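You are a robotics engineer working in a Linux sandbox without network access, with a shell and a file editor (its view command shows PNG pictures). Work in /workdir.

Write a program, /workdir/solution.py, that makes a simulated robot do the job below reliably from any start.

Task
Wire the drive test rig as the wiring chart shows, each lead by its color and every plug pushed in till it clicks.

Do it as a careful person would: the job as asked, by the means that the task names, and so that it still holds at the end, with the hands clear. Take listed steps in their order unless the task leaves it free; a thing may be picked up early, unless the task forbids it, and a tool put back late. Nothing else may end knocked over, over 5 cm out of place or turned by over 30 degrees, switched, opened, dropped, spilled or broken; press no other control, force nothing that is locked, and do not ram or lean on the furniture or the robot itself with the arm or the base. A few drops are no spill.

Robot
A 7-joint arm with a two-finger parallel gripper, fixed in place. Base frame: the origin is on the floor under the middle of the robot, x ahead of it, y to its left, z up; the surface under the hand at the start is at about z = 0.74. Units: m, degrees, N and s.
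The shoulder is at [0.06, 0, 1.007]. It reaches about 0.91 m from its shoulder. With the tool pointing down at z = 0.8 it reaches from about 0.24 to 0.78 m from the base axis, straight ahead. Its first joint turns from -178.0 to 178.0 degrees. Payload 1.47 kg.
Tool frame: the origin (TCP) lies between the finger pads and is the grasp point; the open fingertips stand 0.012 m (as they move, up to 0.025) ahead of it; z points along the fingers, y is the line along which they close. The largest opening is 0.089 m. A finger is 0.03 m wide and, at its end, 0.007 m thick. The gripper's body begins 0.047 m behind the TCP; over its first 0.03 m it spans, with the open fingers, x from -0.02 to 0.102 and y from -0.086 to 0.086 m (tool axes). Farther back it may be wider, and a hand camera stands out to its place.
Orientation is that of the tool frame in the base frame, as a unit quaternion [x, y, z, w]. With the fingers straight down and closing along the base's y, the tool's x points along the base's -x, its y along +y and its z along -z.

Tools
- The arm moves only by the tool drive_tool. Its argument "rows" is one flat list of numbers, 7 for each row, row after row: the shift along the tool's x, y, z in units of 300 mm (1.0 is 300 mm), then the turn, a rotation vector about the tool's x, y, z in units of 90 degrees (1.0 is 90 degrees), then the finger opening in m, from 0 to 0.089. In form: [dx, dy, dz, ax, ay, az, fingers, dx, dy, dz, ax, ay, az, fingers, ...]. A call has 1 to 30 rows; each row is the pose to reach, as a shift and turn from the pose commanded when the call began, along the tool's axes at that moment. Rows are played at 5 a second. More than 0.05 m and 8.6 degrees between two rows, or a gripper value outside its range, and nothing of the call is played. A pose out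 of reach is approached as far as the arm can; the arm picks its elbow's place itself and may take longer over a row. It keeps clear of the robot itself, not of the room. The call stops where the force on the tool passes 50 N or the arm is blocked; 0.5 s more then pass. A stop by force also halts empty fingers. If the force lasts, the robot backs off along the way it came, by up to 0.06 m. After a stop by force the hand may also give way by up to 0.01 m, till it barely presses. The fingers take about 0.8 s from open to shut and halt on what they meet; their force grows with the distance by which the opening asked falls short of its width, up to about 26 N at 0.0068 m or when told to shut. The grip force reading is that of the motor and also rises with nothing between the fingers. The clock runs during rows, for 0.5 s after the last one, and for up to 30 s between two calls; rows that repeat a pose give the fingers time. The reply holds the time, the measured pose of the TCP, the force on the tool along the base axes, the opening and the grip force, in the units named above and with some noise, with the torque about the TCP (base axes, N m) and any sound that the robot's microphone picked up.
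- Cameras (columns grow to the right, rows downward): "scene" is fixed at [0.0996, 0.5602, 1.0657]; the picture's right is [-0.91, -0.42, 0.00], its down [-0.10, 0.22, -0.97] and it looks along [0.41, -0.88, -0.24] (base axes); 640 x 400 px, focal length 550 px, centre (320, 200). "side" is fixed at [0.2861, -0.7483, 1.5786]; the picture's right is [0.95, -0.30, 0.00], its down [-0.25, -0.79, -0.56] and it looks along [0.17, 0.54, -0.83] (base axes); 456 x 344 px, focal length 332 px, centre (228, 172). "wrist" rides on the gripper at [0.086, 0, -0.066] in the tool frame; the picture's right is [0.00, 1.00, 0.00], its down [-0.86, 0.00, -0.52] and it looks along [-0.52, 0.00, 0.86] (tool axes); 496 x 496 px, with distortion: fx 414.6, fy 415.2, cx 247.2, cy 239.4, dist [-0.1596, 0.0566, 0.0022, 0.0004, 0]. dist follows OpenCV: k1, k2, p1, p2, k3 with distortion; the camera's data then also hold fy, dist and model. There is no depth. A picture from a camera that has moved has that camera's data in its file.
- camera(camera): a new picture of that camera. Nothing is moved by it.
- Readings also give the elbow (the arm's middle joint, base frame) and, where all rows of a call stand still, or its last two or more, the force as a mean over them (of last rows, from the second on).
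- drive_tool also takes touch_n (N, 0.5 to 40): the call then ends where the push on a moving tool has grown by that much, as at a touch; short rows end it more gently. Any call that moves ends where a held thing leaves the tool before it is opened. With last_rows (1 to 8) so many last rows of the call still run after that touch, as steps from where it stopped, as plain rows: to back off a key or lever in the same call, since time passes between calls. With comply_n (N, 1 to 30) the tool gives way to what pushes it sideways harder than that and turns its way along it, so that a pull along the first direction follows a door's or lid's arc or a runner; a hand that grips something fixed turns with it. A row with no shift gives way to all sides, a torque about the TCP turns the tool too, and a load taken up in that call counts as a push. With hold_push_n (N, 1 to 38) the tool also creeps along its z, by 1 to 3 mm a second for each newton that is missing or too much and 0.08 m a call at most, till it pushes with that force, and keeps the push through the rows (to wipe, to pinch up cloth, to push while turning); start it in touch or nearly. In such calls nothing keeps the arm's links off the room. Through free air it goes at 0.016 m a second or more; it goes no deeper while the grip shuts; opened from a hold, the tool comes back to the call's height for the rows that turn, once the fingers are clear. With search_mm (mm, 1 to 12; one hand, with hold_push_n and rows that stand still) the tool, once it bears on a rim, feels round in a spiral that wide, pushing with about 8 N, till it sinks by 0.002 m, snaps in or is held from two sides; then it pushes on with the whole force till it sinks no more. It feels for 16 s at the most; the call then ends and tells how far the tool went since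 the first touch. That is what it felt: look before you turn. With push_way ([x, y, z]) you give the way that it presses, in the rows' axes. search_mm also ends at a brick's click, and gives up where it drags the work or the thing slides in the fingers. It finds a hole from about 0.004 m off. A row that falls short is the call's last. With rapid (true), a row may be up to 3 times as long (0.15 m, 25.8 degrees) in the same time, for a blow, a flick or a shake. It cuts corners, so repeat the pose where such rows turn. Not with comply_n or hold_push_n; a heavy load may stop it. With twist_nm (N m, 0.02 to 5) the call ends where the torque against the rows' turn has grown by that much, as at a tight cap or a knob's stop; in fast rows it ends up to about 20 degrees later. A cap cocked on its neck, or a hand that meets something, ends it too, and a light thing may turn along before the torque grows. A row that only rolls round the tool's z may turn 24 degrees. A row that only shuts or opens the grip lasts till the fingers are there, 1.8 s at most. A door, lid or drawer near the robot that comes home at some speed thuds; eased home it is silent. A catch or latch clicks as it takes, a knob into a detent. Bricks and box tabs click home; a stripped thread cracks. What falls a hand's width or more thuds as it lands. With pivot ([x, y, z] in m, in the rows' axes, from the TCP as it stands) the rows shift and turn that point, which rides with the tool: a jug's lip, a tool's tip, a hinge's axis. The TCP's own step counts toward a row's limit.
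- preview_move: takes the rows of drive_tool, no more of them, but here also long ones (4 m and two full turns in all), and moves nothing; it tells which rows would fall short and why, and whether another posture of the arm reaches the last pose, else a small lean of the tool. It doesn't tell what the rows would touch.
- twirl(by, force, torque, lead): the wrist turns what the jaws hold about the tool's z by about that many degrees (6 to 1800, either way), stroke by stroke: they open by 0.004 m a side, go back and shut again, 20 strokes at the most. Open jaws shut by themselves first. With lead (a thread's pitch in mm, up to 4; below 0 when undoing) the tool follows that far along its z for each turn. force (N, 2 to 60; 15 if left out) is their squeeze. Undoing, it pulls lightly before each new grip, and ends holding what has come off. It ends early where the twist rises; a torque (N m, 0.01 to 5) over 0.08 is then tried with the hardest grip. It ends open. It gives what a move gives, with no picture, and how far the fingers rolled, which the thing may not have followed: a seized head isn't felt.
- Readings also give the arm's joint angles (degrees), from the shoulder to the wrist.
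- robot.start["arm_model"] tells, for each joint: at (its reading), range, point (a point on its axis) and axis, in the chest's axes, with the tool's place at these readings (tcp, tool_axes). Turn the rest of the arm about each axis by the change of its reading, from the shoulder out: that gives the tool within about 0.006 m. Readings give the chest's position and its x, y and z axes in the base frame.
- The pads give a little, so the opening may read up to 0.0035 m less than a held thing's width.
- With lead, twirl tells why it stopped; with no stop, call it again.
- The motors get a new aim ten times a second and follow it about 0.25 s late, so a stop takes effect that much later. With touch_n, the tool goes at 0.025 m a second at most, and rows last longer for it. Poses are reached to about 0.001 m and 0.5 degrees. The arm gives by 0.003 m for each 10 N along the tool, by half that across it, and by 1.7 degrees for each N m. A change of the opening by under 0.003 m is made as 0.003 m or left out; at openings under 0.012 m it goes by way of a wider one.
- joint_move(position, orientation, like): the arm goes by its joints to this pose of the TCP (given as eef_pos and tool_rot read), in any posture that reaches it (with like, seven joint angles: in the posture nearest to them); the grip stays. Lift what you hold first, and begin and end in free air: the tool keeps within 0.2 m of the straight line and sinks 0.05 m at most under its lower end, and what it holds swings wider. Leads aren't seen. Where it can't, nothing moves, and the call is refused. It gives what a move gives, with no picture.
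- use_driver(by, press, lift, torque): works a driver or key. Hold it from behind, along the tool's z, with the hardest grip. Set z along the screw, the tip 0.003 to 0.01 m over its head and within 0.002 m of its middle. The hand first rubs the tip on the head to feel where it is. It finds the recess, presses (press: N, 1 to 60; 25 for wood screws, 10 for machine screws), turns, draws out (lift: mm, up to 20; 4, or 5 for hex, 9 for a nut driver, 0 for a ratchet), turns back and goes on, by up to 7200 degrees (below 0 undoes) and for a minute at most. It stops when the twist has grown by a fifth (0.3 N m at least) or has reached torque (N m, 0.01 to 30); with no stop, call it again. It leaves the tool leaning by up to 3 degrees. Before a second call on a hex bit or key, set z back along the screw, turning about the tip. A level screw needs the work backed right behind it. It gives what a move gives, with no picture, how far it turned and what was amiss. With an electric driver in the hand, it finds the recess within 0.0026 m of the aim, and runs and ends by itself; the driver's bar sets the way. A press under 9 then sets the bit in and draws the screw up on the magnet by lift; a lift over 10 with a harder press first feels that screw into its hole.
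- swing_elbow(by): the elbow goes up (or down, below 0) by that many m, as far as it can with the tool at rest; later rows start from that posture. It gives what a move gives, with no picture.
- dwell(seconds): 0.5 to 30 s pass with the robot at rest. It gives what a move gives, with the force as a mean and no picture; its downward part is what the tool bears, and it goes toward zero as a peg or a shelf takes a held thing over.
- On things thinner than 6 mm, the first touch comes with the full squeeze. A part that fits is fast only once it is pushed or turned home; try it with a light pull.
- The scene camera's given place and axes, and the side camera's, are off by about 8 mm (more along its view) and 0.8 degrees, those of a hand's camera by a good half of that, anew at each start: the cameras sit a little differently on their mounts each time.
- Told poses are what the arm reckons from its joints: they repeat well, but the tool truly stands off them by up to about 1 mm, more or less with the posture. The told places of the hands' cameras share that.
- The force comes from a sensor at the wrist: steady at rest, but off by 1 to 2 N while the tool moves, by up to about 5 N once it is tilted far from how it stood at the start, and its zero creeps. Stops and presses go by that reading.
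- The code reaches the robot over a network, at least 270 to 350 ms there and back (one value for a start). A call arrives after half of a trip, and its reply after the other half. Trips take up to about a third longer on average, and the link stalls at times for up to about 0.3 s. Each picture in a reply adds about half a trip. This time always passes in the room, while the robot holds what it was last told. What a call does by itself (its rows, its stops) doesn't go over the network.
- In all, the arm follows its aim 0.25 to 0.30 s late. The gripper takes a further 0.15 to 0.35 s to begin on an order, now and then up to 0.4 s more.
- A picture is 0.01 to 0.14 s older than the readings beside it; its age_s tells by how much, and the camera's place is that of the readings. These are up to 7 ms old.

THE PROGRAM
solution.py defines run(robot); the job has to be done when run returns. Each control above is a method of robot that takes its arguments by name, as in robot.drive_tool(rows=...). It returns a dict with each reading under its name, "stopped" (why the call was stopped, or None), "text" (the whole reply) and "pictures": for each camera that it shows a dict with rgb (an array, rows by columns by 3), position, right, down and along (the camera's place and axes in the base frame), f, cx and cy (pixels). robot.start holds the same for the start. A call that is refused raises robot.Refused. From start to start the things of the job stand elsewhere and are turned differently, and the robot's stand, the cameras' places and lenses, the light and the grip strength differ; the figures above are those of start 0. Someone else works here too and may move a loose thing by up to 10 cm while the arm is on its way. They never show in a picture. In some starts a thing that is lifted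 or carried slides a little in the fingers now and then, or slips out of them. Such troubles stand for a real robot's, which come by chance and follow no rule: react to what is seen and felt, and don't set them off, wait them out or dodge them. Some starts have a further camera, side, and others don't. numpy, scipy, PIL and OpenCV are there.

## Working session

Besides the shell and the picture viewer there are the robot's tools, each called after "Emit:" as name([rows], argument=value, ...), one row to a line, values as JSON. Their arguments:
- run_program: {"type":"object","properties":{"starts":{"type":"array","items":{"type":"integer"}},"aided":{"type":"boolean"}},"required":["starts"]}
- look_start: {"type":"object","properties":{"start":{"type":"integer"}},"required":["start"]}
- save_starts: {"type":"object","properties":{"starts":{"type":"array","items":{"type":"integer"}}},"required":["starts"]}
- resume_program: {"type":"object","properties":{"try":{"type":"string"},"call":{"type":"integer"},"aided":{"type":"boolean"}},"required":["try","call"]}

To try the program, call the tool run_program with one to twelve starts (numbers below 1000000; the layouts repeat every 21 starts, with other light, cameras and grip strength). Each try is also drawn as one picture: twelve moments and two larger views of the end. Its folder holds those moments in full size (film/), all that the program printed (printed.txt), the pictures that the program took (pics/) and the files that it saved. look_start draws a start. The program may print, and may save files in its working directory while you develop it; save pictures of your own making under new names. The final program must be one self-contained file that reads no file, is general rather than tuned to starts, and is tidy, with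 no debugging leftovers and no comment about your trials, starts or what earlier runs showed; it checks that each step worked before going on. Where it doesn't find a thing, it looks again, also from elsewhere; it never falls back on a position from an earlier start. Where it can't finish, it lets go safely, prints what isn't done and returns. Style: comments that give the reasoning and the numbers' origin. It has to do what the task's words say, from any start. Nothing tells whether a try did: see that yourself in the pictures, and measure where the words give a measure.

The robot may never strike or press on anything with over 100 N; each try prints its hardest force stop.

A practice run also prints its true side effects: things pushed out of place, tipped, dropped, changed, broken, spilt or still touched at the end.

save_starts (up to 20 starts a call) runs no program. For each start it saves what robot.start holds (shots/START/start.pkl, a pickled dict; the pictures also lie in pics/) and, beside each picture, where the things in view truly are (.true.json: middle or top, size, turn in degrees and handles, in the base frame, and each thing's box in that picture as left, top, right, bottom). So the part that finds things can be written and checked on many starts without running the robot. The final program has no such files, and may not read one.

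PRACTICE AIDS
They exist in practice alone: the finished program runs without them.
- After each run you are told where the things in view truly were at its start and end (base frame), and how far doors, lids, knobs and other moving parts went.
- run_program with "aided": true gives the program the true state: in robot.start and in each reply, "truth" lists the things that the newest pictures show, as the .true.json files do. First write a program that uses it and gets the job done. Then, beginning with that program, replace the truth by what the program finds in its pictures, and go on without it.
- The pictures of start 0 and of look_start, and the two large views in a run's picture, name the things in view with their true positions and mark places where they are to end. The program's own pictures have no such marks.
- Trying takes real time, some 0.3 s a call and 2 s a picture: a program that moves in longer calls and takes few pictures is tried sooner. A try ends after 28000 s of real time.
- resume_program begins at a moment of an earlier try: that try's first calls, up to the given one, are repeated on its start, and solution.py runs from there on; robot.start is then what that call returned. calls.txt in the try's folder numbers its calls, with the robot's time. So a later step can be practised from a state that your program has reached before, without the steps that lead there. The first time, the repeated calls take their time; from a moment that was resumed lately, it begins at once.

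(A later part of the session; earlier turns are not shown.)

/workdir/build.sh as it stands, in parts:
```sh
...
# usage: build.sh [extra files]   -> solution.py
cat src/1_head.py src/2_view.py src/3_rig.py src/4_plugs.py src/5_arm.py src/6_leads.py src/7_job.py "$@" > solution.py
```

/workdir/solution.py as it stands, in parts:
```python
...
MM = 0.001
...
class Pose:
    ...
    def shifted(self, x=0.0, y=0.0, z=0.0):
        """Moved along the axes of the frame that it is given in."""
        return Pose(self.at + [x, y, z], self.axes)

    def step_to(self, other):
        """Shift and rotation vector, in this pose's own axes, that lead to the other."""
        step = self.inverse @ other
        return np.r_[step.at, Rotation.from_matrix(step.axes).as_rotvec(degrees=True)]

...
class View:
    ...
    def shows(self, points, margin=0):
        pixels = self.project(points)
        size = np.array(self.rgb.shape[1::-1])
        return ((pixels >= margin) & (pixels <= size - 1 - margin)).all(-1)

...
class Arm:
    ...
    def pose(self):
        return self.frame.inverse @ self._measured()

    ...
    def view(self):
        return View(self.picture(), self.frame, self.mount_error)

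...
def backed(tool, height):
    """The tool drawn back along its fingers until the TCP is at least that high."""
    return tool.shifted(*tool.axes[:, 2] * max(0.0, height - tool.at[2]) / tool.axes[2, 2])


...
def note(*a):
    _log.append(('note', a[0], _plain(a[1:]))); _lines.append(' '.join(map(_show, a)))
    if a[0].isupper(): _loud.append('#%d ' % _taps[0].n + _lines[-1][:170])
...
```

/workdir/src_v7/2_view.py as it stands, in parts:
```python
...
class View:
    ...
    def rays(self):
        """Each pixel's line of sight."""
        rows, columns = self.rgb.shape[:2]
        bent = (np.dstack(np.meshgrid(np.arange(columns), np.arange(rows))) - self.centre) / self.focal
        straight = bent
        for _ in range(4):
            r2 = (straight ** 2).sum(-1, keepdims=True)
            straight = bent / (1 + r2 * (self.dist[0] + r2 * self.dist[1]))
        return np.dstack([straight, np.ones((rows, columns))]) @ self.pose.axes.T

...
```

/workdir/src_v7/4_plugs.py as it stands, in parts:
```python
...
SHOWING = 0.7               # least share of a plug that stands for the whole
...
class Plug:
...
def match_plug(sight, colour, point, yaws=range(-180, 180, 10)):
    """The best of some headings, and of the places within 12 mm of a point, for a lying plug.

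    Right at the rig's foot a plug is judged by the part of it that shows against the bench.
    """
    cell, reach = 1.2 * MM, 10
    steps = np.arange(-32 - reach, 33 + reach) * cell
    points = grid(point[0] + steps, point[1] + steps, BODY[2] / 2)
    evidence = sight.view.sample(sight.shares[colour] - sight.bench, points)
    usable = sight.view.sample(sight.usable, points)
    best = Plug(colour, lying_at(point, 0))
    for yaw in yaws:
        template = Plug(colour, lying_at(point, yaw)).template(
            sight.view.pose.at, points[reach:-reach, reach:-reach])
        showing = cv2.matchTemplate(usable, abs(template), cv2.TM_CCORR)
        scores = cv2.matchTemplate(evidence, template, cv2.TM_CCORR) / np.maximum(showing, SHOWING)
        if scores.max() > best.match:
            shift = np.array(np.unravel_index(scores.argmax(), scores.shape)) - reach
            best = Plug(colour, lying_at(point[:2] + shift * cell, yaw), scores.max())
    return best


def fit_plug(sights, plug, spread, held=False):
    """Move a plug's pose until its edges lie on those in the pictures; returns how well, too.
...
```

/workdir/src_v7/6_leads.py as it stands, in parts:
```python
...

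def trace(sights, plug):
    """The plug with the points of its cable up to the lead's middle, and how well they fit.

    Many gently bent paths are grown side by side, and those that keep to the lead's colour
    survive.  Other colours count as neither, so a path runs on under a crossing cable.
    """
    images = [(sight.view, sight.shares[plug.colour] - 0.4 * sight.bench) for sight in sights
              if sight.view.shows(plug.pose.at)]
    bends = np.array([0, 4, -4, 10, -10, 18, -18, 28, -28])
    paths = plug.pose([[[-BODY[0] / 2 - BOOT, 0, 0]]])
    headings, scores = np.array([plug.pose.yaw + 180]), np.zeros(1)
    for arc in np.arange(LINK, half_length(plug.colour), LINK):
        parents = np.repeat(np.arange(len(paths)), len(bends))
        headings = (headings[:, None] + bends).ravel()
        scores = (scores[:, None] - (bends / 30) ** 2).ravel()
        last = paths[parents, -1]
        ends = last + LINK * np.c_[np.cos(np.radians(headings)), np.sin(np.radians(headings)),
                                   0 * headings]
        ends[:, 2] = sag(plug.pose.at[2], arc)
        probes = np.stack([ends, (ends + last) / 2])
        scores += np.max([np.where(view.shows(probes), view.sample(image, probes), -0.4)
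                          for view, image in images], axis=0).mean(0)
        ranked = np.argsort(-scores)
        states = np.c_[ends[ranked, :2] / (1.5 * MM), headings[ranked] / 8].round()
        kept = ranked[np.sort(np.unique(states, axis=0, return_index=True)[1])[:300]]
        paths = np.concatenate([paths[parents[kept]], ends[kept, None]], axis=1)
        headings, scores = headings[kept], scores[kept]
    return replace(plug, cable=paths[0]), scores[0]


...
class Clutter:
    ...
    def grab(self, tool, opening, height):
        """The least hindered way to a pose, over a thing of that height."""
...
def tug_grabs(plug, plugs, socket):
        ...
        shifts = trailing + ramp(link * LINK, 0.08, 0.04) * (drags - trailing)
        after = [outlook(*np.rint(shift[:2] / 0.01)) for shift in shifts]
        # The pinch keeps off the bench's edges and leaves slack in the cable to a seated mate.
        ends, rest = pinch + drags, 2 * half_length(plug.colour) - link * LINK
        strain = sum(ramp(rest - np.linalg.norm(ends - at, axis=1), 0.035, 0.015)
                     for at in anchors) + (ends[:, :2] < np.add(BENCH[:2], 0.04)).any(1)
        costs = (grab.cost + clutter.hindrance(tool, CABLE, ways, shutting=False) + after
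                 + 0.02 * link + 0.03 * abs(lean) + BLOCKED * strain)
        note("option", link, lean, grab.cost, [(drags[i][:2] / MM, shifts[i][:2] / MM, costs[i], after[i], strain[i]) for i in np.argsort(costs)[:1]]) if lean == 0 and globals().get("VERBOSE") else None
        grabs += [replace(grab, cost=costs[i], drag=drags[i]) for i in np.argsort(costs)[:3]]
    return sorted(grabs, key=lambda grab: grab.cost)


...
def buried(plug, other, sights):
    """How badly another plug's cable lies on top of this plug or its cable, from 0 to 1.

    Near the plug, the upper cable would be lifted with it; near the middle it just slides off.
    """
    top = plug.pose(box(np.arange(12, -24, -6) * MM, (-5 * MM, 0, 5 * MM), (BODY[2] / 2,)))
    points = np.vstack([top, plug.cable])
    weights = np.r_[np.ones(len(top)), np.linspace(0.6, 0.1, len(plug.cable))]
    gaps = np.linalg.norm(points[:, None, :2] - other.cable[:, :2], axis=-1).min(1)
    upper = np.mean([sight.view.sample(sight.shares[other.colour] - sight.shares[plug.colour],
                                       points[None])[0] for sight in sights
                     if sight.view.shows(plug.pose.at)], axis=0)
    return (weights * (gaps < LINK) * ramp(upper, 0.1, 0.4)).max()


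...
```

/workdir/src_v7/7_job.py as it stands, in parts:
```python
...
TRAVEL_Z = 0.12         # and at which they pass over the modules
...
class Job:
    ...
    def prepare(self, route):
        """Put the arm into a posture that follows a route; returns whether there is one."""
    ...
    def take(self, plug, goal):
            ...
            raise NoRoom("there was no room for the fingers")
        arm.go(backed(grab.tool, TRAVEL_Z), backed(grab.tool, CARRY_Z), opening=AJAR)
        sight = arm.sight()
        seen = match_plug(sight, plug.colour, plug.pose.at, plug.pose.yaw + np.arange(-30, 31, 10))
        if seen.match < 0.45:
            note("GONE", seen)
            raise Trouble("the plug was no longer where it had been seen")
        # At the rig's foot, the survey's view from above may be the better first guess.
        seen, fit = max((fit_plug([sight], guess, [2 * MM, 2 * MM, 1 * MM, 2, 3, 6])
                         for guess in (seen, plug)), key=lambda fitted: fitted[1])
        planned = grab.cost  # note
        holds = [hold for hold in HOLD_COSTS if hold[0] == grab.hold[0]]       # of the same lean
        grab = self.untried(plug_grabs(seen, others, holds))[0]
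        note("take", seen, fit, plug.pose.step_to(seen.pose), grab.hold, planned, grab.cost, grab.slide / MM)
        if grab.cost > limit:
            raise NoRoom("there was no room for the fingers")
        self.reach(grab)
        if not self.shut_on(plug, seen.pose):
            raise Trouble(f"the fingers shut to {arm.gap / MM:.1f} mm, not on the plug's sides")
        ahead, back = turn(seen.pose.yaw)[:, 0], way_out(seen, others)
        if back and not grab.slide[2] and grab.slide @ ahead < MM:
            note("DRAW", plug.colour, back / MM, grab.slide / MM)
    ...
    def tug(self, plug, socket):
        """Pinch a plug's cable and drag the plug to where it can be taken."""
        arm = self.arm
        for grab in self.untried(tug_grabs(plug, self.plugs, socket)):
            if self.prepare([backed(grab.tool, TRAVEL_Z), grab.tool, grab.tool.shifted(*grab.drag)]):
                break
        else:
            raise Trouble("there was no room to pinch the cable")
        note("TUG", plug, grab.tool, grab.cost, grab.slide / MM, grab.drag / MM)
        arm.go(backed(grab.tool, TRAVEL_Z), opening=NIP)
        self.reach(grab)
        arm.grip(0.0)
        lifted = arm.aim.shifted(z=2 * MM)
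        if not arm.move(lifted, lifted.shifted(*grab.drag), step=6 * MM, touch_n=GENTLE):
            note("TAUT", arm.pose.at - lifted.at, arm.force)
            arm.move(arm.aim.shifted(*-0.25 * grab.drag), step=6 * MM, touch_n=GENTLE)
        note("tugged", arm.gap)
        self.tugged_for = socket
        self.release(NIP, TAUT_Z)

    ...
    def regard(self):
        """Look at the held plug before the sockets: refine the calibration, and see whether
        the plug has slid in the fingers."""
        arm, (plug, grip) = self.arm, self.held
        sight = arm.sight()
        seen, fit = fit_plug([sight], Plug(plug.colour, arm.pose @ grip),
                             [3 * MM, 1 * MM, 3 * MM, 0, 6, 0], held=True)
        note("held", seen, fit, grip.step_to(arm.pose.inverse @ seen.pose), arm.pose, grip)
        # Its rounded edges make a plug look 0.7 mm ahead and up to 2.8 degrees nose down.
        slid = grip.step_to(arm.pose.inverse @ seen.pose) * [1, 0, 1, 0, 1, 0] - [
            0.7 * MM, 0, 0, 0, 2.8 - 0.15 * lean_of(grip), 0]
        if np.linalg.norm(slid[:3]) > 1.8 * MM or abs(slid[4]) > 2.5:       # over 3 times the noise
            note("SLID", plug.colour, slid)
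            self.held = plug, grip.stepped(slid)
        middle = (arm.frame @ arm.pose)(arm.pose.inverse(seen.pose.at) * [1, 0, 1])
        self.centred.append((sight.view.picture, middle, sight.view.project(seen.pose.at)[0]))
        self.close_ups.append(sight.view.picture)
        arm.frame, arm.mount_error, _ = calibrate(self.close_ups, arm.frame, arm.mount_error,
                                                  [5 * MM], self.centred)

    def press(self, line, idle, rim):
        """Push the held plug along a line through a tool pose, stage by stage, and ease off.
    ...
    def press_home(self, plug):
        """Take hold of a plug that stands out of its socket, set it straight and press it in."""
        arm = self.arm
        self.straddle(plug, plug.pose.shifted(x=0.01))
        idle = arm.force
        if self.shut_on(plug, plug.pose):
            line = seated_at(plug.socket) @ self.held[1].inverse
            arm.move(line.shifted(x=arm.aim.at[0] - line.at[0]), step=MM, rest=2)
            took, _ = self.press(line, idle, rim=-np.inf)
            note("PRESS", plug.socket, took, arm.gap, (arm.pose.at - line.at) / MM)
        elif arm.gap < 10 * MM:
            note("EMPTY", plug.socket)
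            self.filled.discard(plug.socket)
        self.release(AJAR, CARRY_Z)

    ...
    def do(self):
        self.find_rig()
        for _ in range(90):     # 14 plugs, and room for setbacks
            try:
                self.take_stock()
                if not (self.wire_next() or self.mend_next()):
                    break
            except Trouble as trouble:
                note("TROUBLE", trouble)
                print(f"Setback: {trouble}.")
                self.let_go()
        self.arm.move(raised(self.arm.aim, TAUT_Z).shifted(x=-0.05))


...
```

View /workdir/v/a.png

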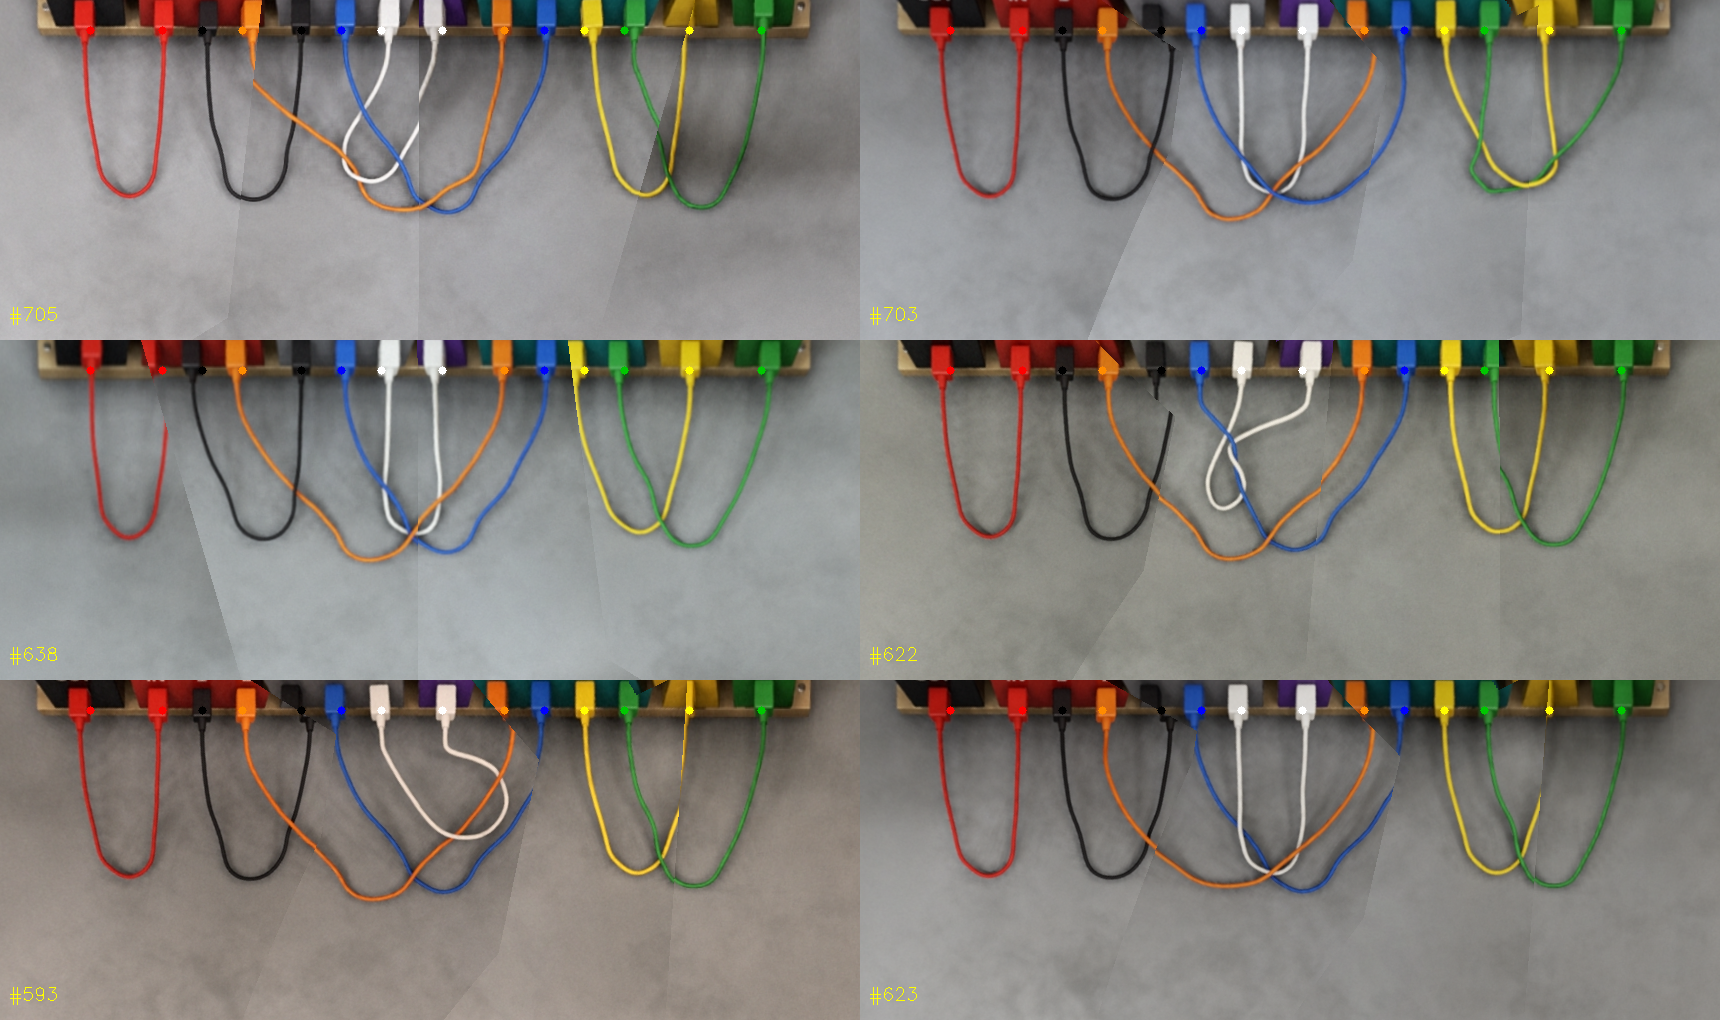

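```bash
cd /workdir && python - <<'EOF'
p='src/6_leads.py'; s=open(p).read()
s=s.replace('''def trace(sights, plug):''','''def showing(sights, plug):
    """The sights that a plug lies in; all of them if it lies in none."""
    return [sight for sight in sights if sight.view.shows(plug.pose.at)] or sights


def trace(sights, plug):''')
s=s.replace('''    images = [(sight.view, sight.shares[plug.colour] - 0.4 * sight.bench) for sight in sights
              if sight.view.shows(plug.pose.at)]
''','''    images = [(sight.view, sight.shares[plug.colour] - 0.4 * sight.bench)
              for sight in showing(sights, plug)]
''')
s=s.replace('''points[None])[0] for sight in sights
                     if sight.view.shows(plug.pose.at)], axis=0)''','''points[None])[0] for sight in showing(sights, plug)], axis=0)''')
s='\n'.join(l for l in s.split('\n') if 'note("option"' not in l)
open(p,'w').write(s)
p='src/4_plugs.py'; s=open(p).read()
s=s.replace('''        showing = cv2.matchTemplate(usable, abs(template), cv2.TM_CCORR)
        scores = cv2.matchTemplate(evidence, template, cv2.TM_CCORR) / np.maximum(showing, SHOWING)''','''        share = cv2.matchTemplate(usable, abs(template), cv2.TM_CCORR)
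        scores = cv2.matchTemplate(evidence, template, cv2.TM_CCORR) / np.maximum(share, SHOWING)''')
open(p,'w').write(s)
p='src/7_job.py'; s=open(p).read()
s=s.replace('''            except Trouble as trouble:
                note("TROUBLE", trouble)''','''            except (Trouble, self.robot.Refused) as trouble:
                note("TROUBLE", trouble)''')
# values that only the notes use
s=s.replace('''        seen, fit = max((fit_plug([sight], guess, [2 * MM, 2 * MM, 1 * MM, 2, 3, 6])
                         for guess in (seen, plug)), key=lambda fitted: fitted[1])
        planned = grab.cost  # note
''','''        seen, _ = max((fit_plug([sight], guess, [2 * MM, 2 * MM, 1 * MM, 2, 3, 6])
                       for guess in (seen, plug)), key=lambda fitted: fitted[1])
''').replace('note("take", seen, fit, plug.pose.step_to(seen.pose), grab.hold, planned, grab.cost','note("take", seen, _, plug.pose.step_to(seen.pose), grab.hold, 0, grab.cost')
s=s.replace('''        seen, fit = fit_plug([sight], Plug(plug.colour, arm.pose @ grip),
                             [3 * MM, 1 * MM, 3 * MM, 0, 6, 0], held=True)
        note("held", seen, fit,''','''        seen, _ = fit_plug([sight], Plug(plug.colour, arm.pose @ grip),
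                           [3 * MM, 1 * MM, 3 * MM, 0, 6, 0], held=True)
        note("held", seen, _,''')
s=s.replace('''            took, _ = self.press(line, idle, rim=-np.inf)
            note("PRESS", plug.socket, took, arm.gap''','''            self.press(line, idle, rim=-np.inf)
            note("PRESS", plug.socket, arm.gap''')
open(p,'w').write(s)
EOF
cat > final.sh <<'EOF'
#!/bin/bash
# the final build: the sources without their development notes
cat src/[1-7]_*.py | grep -v '^ *note(' > solution.py
python -c "import solution" && awk 'length > 100 {print FILENAME": "FNR": "length}' solution.py
grep -n "note\b\|VERBOSE" solution.py
EOF
chmod +x final.sh; ./final.sh; wc -l solution.py; python - <<'EOF'
# crude check for unused names
import ast,re,collections
src=open('/workdir/solution.py').read(); tree=ast.parse(src)
words=collections.Counter(re.findall(r'[A-Za-z_]\w*',src))
for n in ast.walk(tree):
    if isinstance(n,(ast.FunctionDef,ast.ClassDef)) and words[n.name]<2 and not n.name.startswith('__'): print('unused def',n.name)
    if isinstance(n,ast.FunctionDef):
        st={x.id for x in ast.walk(n) if isinstance(x,ast.Name) and isinstance(x.ctx,ast.Store)}|{a.arg for a in n.args.args}
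        ld={x.id for x in ast.walk(n) if isinstance(x,ast.Name) and isinstance(x.ctx,ast.Load)}
        if st-ld-{'_','self'}: print(n.name,st-ld-{'_','self'})
for n in tree.body:
    if isinstance(n,ast.Assign):
        for t in n.targets:
            if isinstance(t,ast.Name) and words[t.id]<2: print('unused const',t.id)
    if isinstance(n,(ast.Import,ast.ImportFrom)):
        for a in n.names:
            if words[a.asname or a.name]<2: print('unused import',a.name)
attrs=collections.Counter(x.attr for x in ast.walk(tree) if isinstance(x,ast.Attribute) and isinstance(x.ctx,ast.Load))
print('attrs never read',{x.attr for x in ast.walk(tree) if isinstance(x,ast.Attribute) and isinstance(x.ctx,ast.Store) and not attrs[x.attr]})
EOF
grep -n "^# -----" -B3 solution.py | grep -v "^[0-9]*[-:]#" | head -60
```

```text
solution.py: 170: 103
solution.py: 1540: 101
1747 solution.py
attrs never read set()
21-
22-MM = 0.001
23-
--
135-IDENTITY = Pose(np.zeros(3), np.eye(3))
136-
137-
--
194-    return np.stack(np.broadcast_arrays(xs[:, None], ys[None, :], z), -1)
195-
196-
--
323-    return rig, mount_error, agreeing
324-
325-
--
562-    return sorted(plugs, key=lambda plug: -plug.match)
563-
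564-
--
768-            self._aim = self._measured()
769-
770-
--
866-    return Plug(colour, pose, socket=socket, cable=cable)
867-
868-
--
1081-    return sorted(grabs, key=lambda grab: grab.cost)
1082-
1083-
--
1151-               + 5 * np.linalg.norm(spot.pose.at - plug.pose.at)).pose
1152-
1153-
```

```bash
cd /workdir && python - <<'EOF'
p='src/2_view.py'; s=open(p).read()
s=s.replace('''        bent = (np.dstack(np.meshgrid(np.arange(columns), np.arange(rows))) - self.centre) / self.focal
        straight = bent
''','''        pixels = np.dstack(np.meshgrid(np.arange(columns), np.arange(rows)))
        straight = bent = (pixels - self.centre) / self.focal
''')
open(p,'w').write(s)
p='src/7_job.py'; s=open(p).read()
s=s.replace('''            if self.prepare([backed(grab.tool, TRAVEL_Z), grab.tool, grab.tool.shifted(*grab.drag)]):
''','''            end = grab.tool.shifted(*grab.drag)
            if self.prepare([backed(grab.tool, TRAVEL_Z), grab.tool, end]):
''')
open(p,'w').write(s)
EOF
./final.sh; grep -n -i "start\b\|starts\|trial\|\btry\b\|tries\|earlier\|\brun\b\|runs\b" solution.py | grep "#\|\"\"\"" | cut -c1-150; sed -n '/def count_ends/,/def around/p' solution.py; sed -n '/def wire_next/,/def connect/p;/def shut_on/,/def tug/p' solution.py
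```

```text
474:        # The body hides a point if the way from it to the eye runs through the body.
772:# Where the cables run
959:                # wired after the loose plug came to lie here, the cable runs over that.
1163:TRIES = 22              # steps spent on one lead before it is given up
1210:        self.tries = dict.fromkeys(CHART, 0)        # steps spent on each lead,
1469:        """The grabs by their cost, which rises with each earlier one like it."""
    def count_ends(self, colour):
        """A lead's loose plugs.  A socket counts as emptied or filled if they bear that out."""
        evidence = {socket: in_socket(self.sights, socket) for socket in CHART[colour]}
        if not self.free_sockets(colour) and min(evidence.values()) > 0.4:
            return []
        plugs = self.seen_plugs(colour)
        for socket in sorted(evidence, key=evidence.get):
            surplus = len(plugs) - len(self.free_sockets(colour))
            if surplus > 0 and evidence[socket] < 0.4:
                self.filled.discard(socket)
            elif surplus < 0 and evidence[socket] > 0.7:
                self.filled.add(socket)
        return plugs[:len(self.free_sockets(colour))]

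    def take_stock(self):
        """Survey the bench: which sockets hold their plugs, and where the other plugs lie."""
        self.sights = []
        for between in (False, True):
            self.sights += self.sorted_out(self.survey(between))
            loose = [plug for colour in CHART for plug in self.count_ends(colour)]
            if len(loose) + len(self.filled) == len(SOCKETS):
                break
        seated = [Plug(COLOUR_OF[socket], seated_at(socket), socket=socket)
                  for socket in SOCKETS if socket in self.filled]
        self.plugs = [with_cable(self.sights, plug) for plug in seated + loose]

    def inspect(self):
        """Look at the seated plugs from close by, for any that a pull has eased out again.

        Plugs that are home measure within 1.4 mm and 3 degrees; eased ones stand out by 3 mm.
        """
        sights = self.sorted_out(self.sweep(-BODY[0] / 2, -np.linspace(0.05, 0.62, 5), SOCKET_Z,
                                            height=0.16, slant=30))
        fitted = []
        for plug in (plug for plug in self.plugs if plug.socket):
            sight = min(sights, key=lambda sight: abs(
                sight.view.project(plug.pose.at)[0] - sight.view.centre[0]))
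            fitted.append(fit_plug([sight], plug, [4 * MM, 1.5 * MM, 0.5 * MM, 0, 2, 8]))
        # Each is measured against the others, which takes out what error the calibration has.
        usual = np.median([plug.pose.at[0] for plug, _ in fitted] or [0])
        self.unsound = [replace(plug, pose=plug.pose.shifted(x=-BODY[0] / 2 - usual))
                        for plug, fit in fitted if plug.pose.at[0] < usual - 1.5 * MM
                        or abs(plug.pose.yaw) > 6 or fit < 0.33]

    # -- Deciding -------------------------------------------------------------------------------

    def free_sockets(self, colour):
        return [socket for socket in CHART[colour] if socket not in self.filled]

    def around(self, plug):
    def wire_next(self):
        """Work on the next loose plug; returns whether there was any."""
        order = [colour for colour in plan_order(self.plugs, self.sights)
                 if self.tries[colour] < TRIES]
        if not order:
            return False
        begun = [colour for colour in order if len(self.free_sockets(colour)) == 1]
        plug, socket = self.pair((begun + order)[0])
        self.tries[plug.colour] += 1
        self.streak[plug.colour] += 1
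        if begun and self.streak[plug.colour] > PATIENCE:
            self.unplug(plug)
            return True
        self.tackled.append(plug.pose.at)
        with suppress(NoRoom):
            if self.times_tackled(plug) % 3:        # else it has twice been gone for in vain
                self.connect(plug, socket)
                return True
        self.tug(plug, socket)
        return True

    def connect(self, plug, socket):
    def shut_on(self, plug, pose):
        """Shut the fingers on a plug that was seen in a pose; returns whether they hold it.

        They shut by small steps: at full speed, a cable that is caught between a fingertip and
        the plug shoots the plug away and jolts the hand.
        """
        tool = self.arm.pose
        for opening in (0.023, 0.020, 0.017, 0.014, 0.0):
            self.arm.grip(opening)
        if -1.5 * MM < self.arm.gap - BODY[1] < 0.6 * MM:       # the pads give a little
            self.held = plug, grip_of(tool, pose)
        elif abs(self.arm.gap - BODY[2]) < MM and KINDS[plug.colour].round:
            # A twisted cable has stood it on its narrow side, but a barrel fits any way up.
            rise = 0 if plug.socket else (BODY[1] - BODY[2]) / 2
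            self.held = plug, grip_of(tool, pose.shifted(z=rise))
        return self.held is not None

    def take(self, plug, goal):
        """Have a close look at a plug and take it, in a posture that brings it to a goal."""
        arm, others = self.arm, self.around(plug)
        # Once tugs have not helped, a tighter place is tried, too.
        limit = min(BLOCKED, EASY + 0.3 * max(0, self.streak[plug.colour] - 2))
        grabs = [grab for grab in self.untried(plug_grabs(plug, others)) if grab.cost <= limit]
        for grab in grabs:
            end = goal @ grip_of(grab.tool, plug.pose).inverse
            if self.prepare([backed(grab.tool, TRAVEL_Z), grab.tool, backed(grab.tool, CARRY_Z),
                             raised(end.shifted(x=-0.04)), end.shifted(x=0.005)]):
                break
        else:
            if grabs and abs(wrapped(plug.pose.yaw - arm.bearing(plug.pose.at))) > 25:
                raise NoRoute("the wrist could not turn the plug that far")
            raise NoRoom("there was no room for the fingers")
        arm.go(backed(grab.tool, TRAVEL_Z), backed(grab.tool, CARRY_Z), opening=AJAR)
        sight = arm.sight()
        seen = match_plug(sight, plug.colour, plug.pose.at, plug.pose.yaw + np.arange(-30, 31, 10))
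        if seen.match < 0.45:
            raise Trouble("the plug was no longer where it had been seen")
        # At the rig's foot, the survey's view from above may be the better first guess.
        seen, _ = max((fit_plug([sight], guess, [2 * MM, 2 * MM, 1 * MM, 2, 3, 6])
                       for guess in (seen, plug)), key=lambda fitted: fitted[1])
        holds = [hold for hold in HOLD_COSTS if hold[0] == grab.hold[0]]       # of the same lean
        grab = self.untried(plug_grabs(seen, others, holds))[0]
        if grab.cost > limit:
            raise NoRoom("there was no room for the fingers")
        self.reach(grab)
        if not self.shut_on(plug, seen.pose):
            raise Trouble(f"the fingers shut to {arm.gap / MM:.1f} mm, not on the plug's sides")
        ahead, back = turn(seen.pose.yaw)[:, 0], way_out(seen, others)
        if back and not grab.slide[2] and grab.slide @ ahead < MM:
            lifted = arm.aim.shifted(z=CABLE)
            arm.move(lifted, lifted.shifted(*-back * ahead), step=5 * MM, touch_n=GENTLE)

    def tug(self, plug, socket):
```

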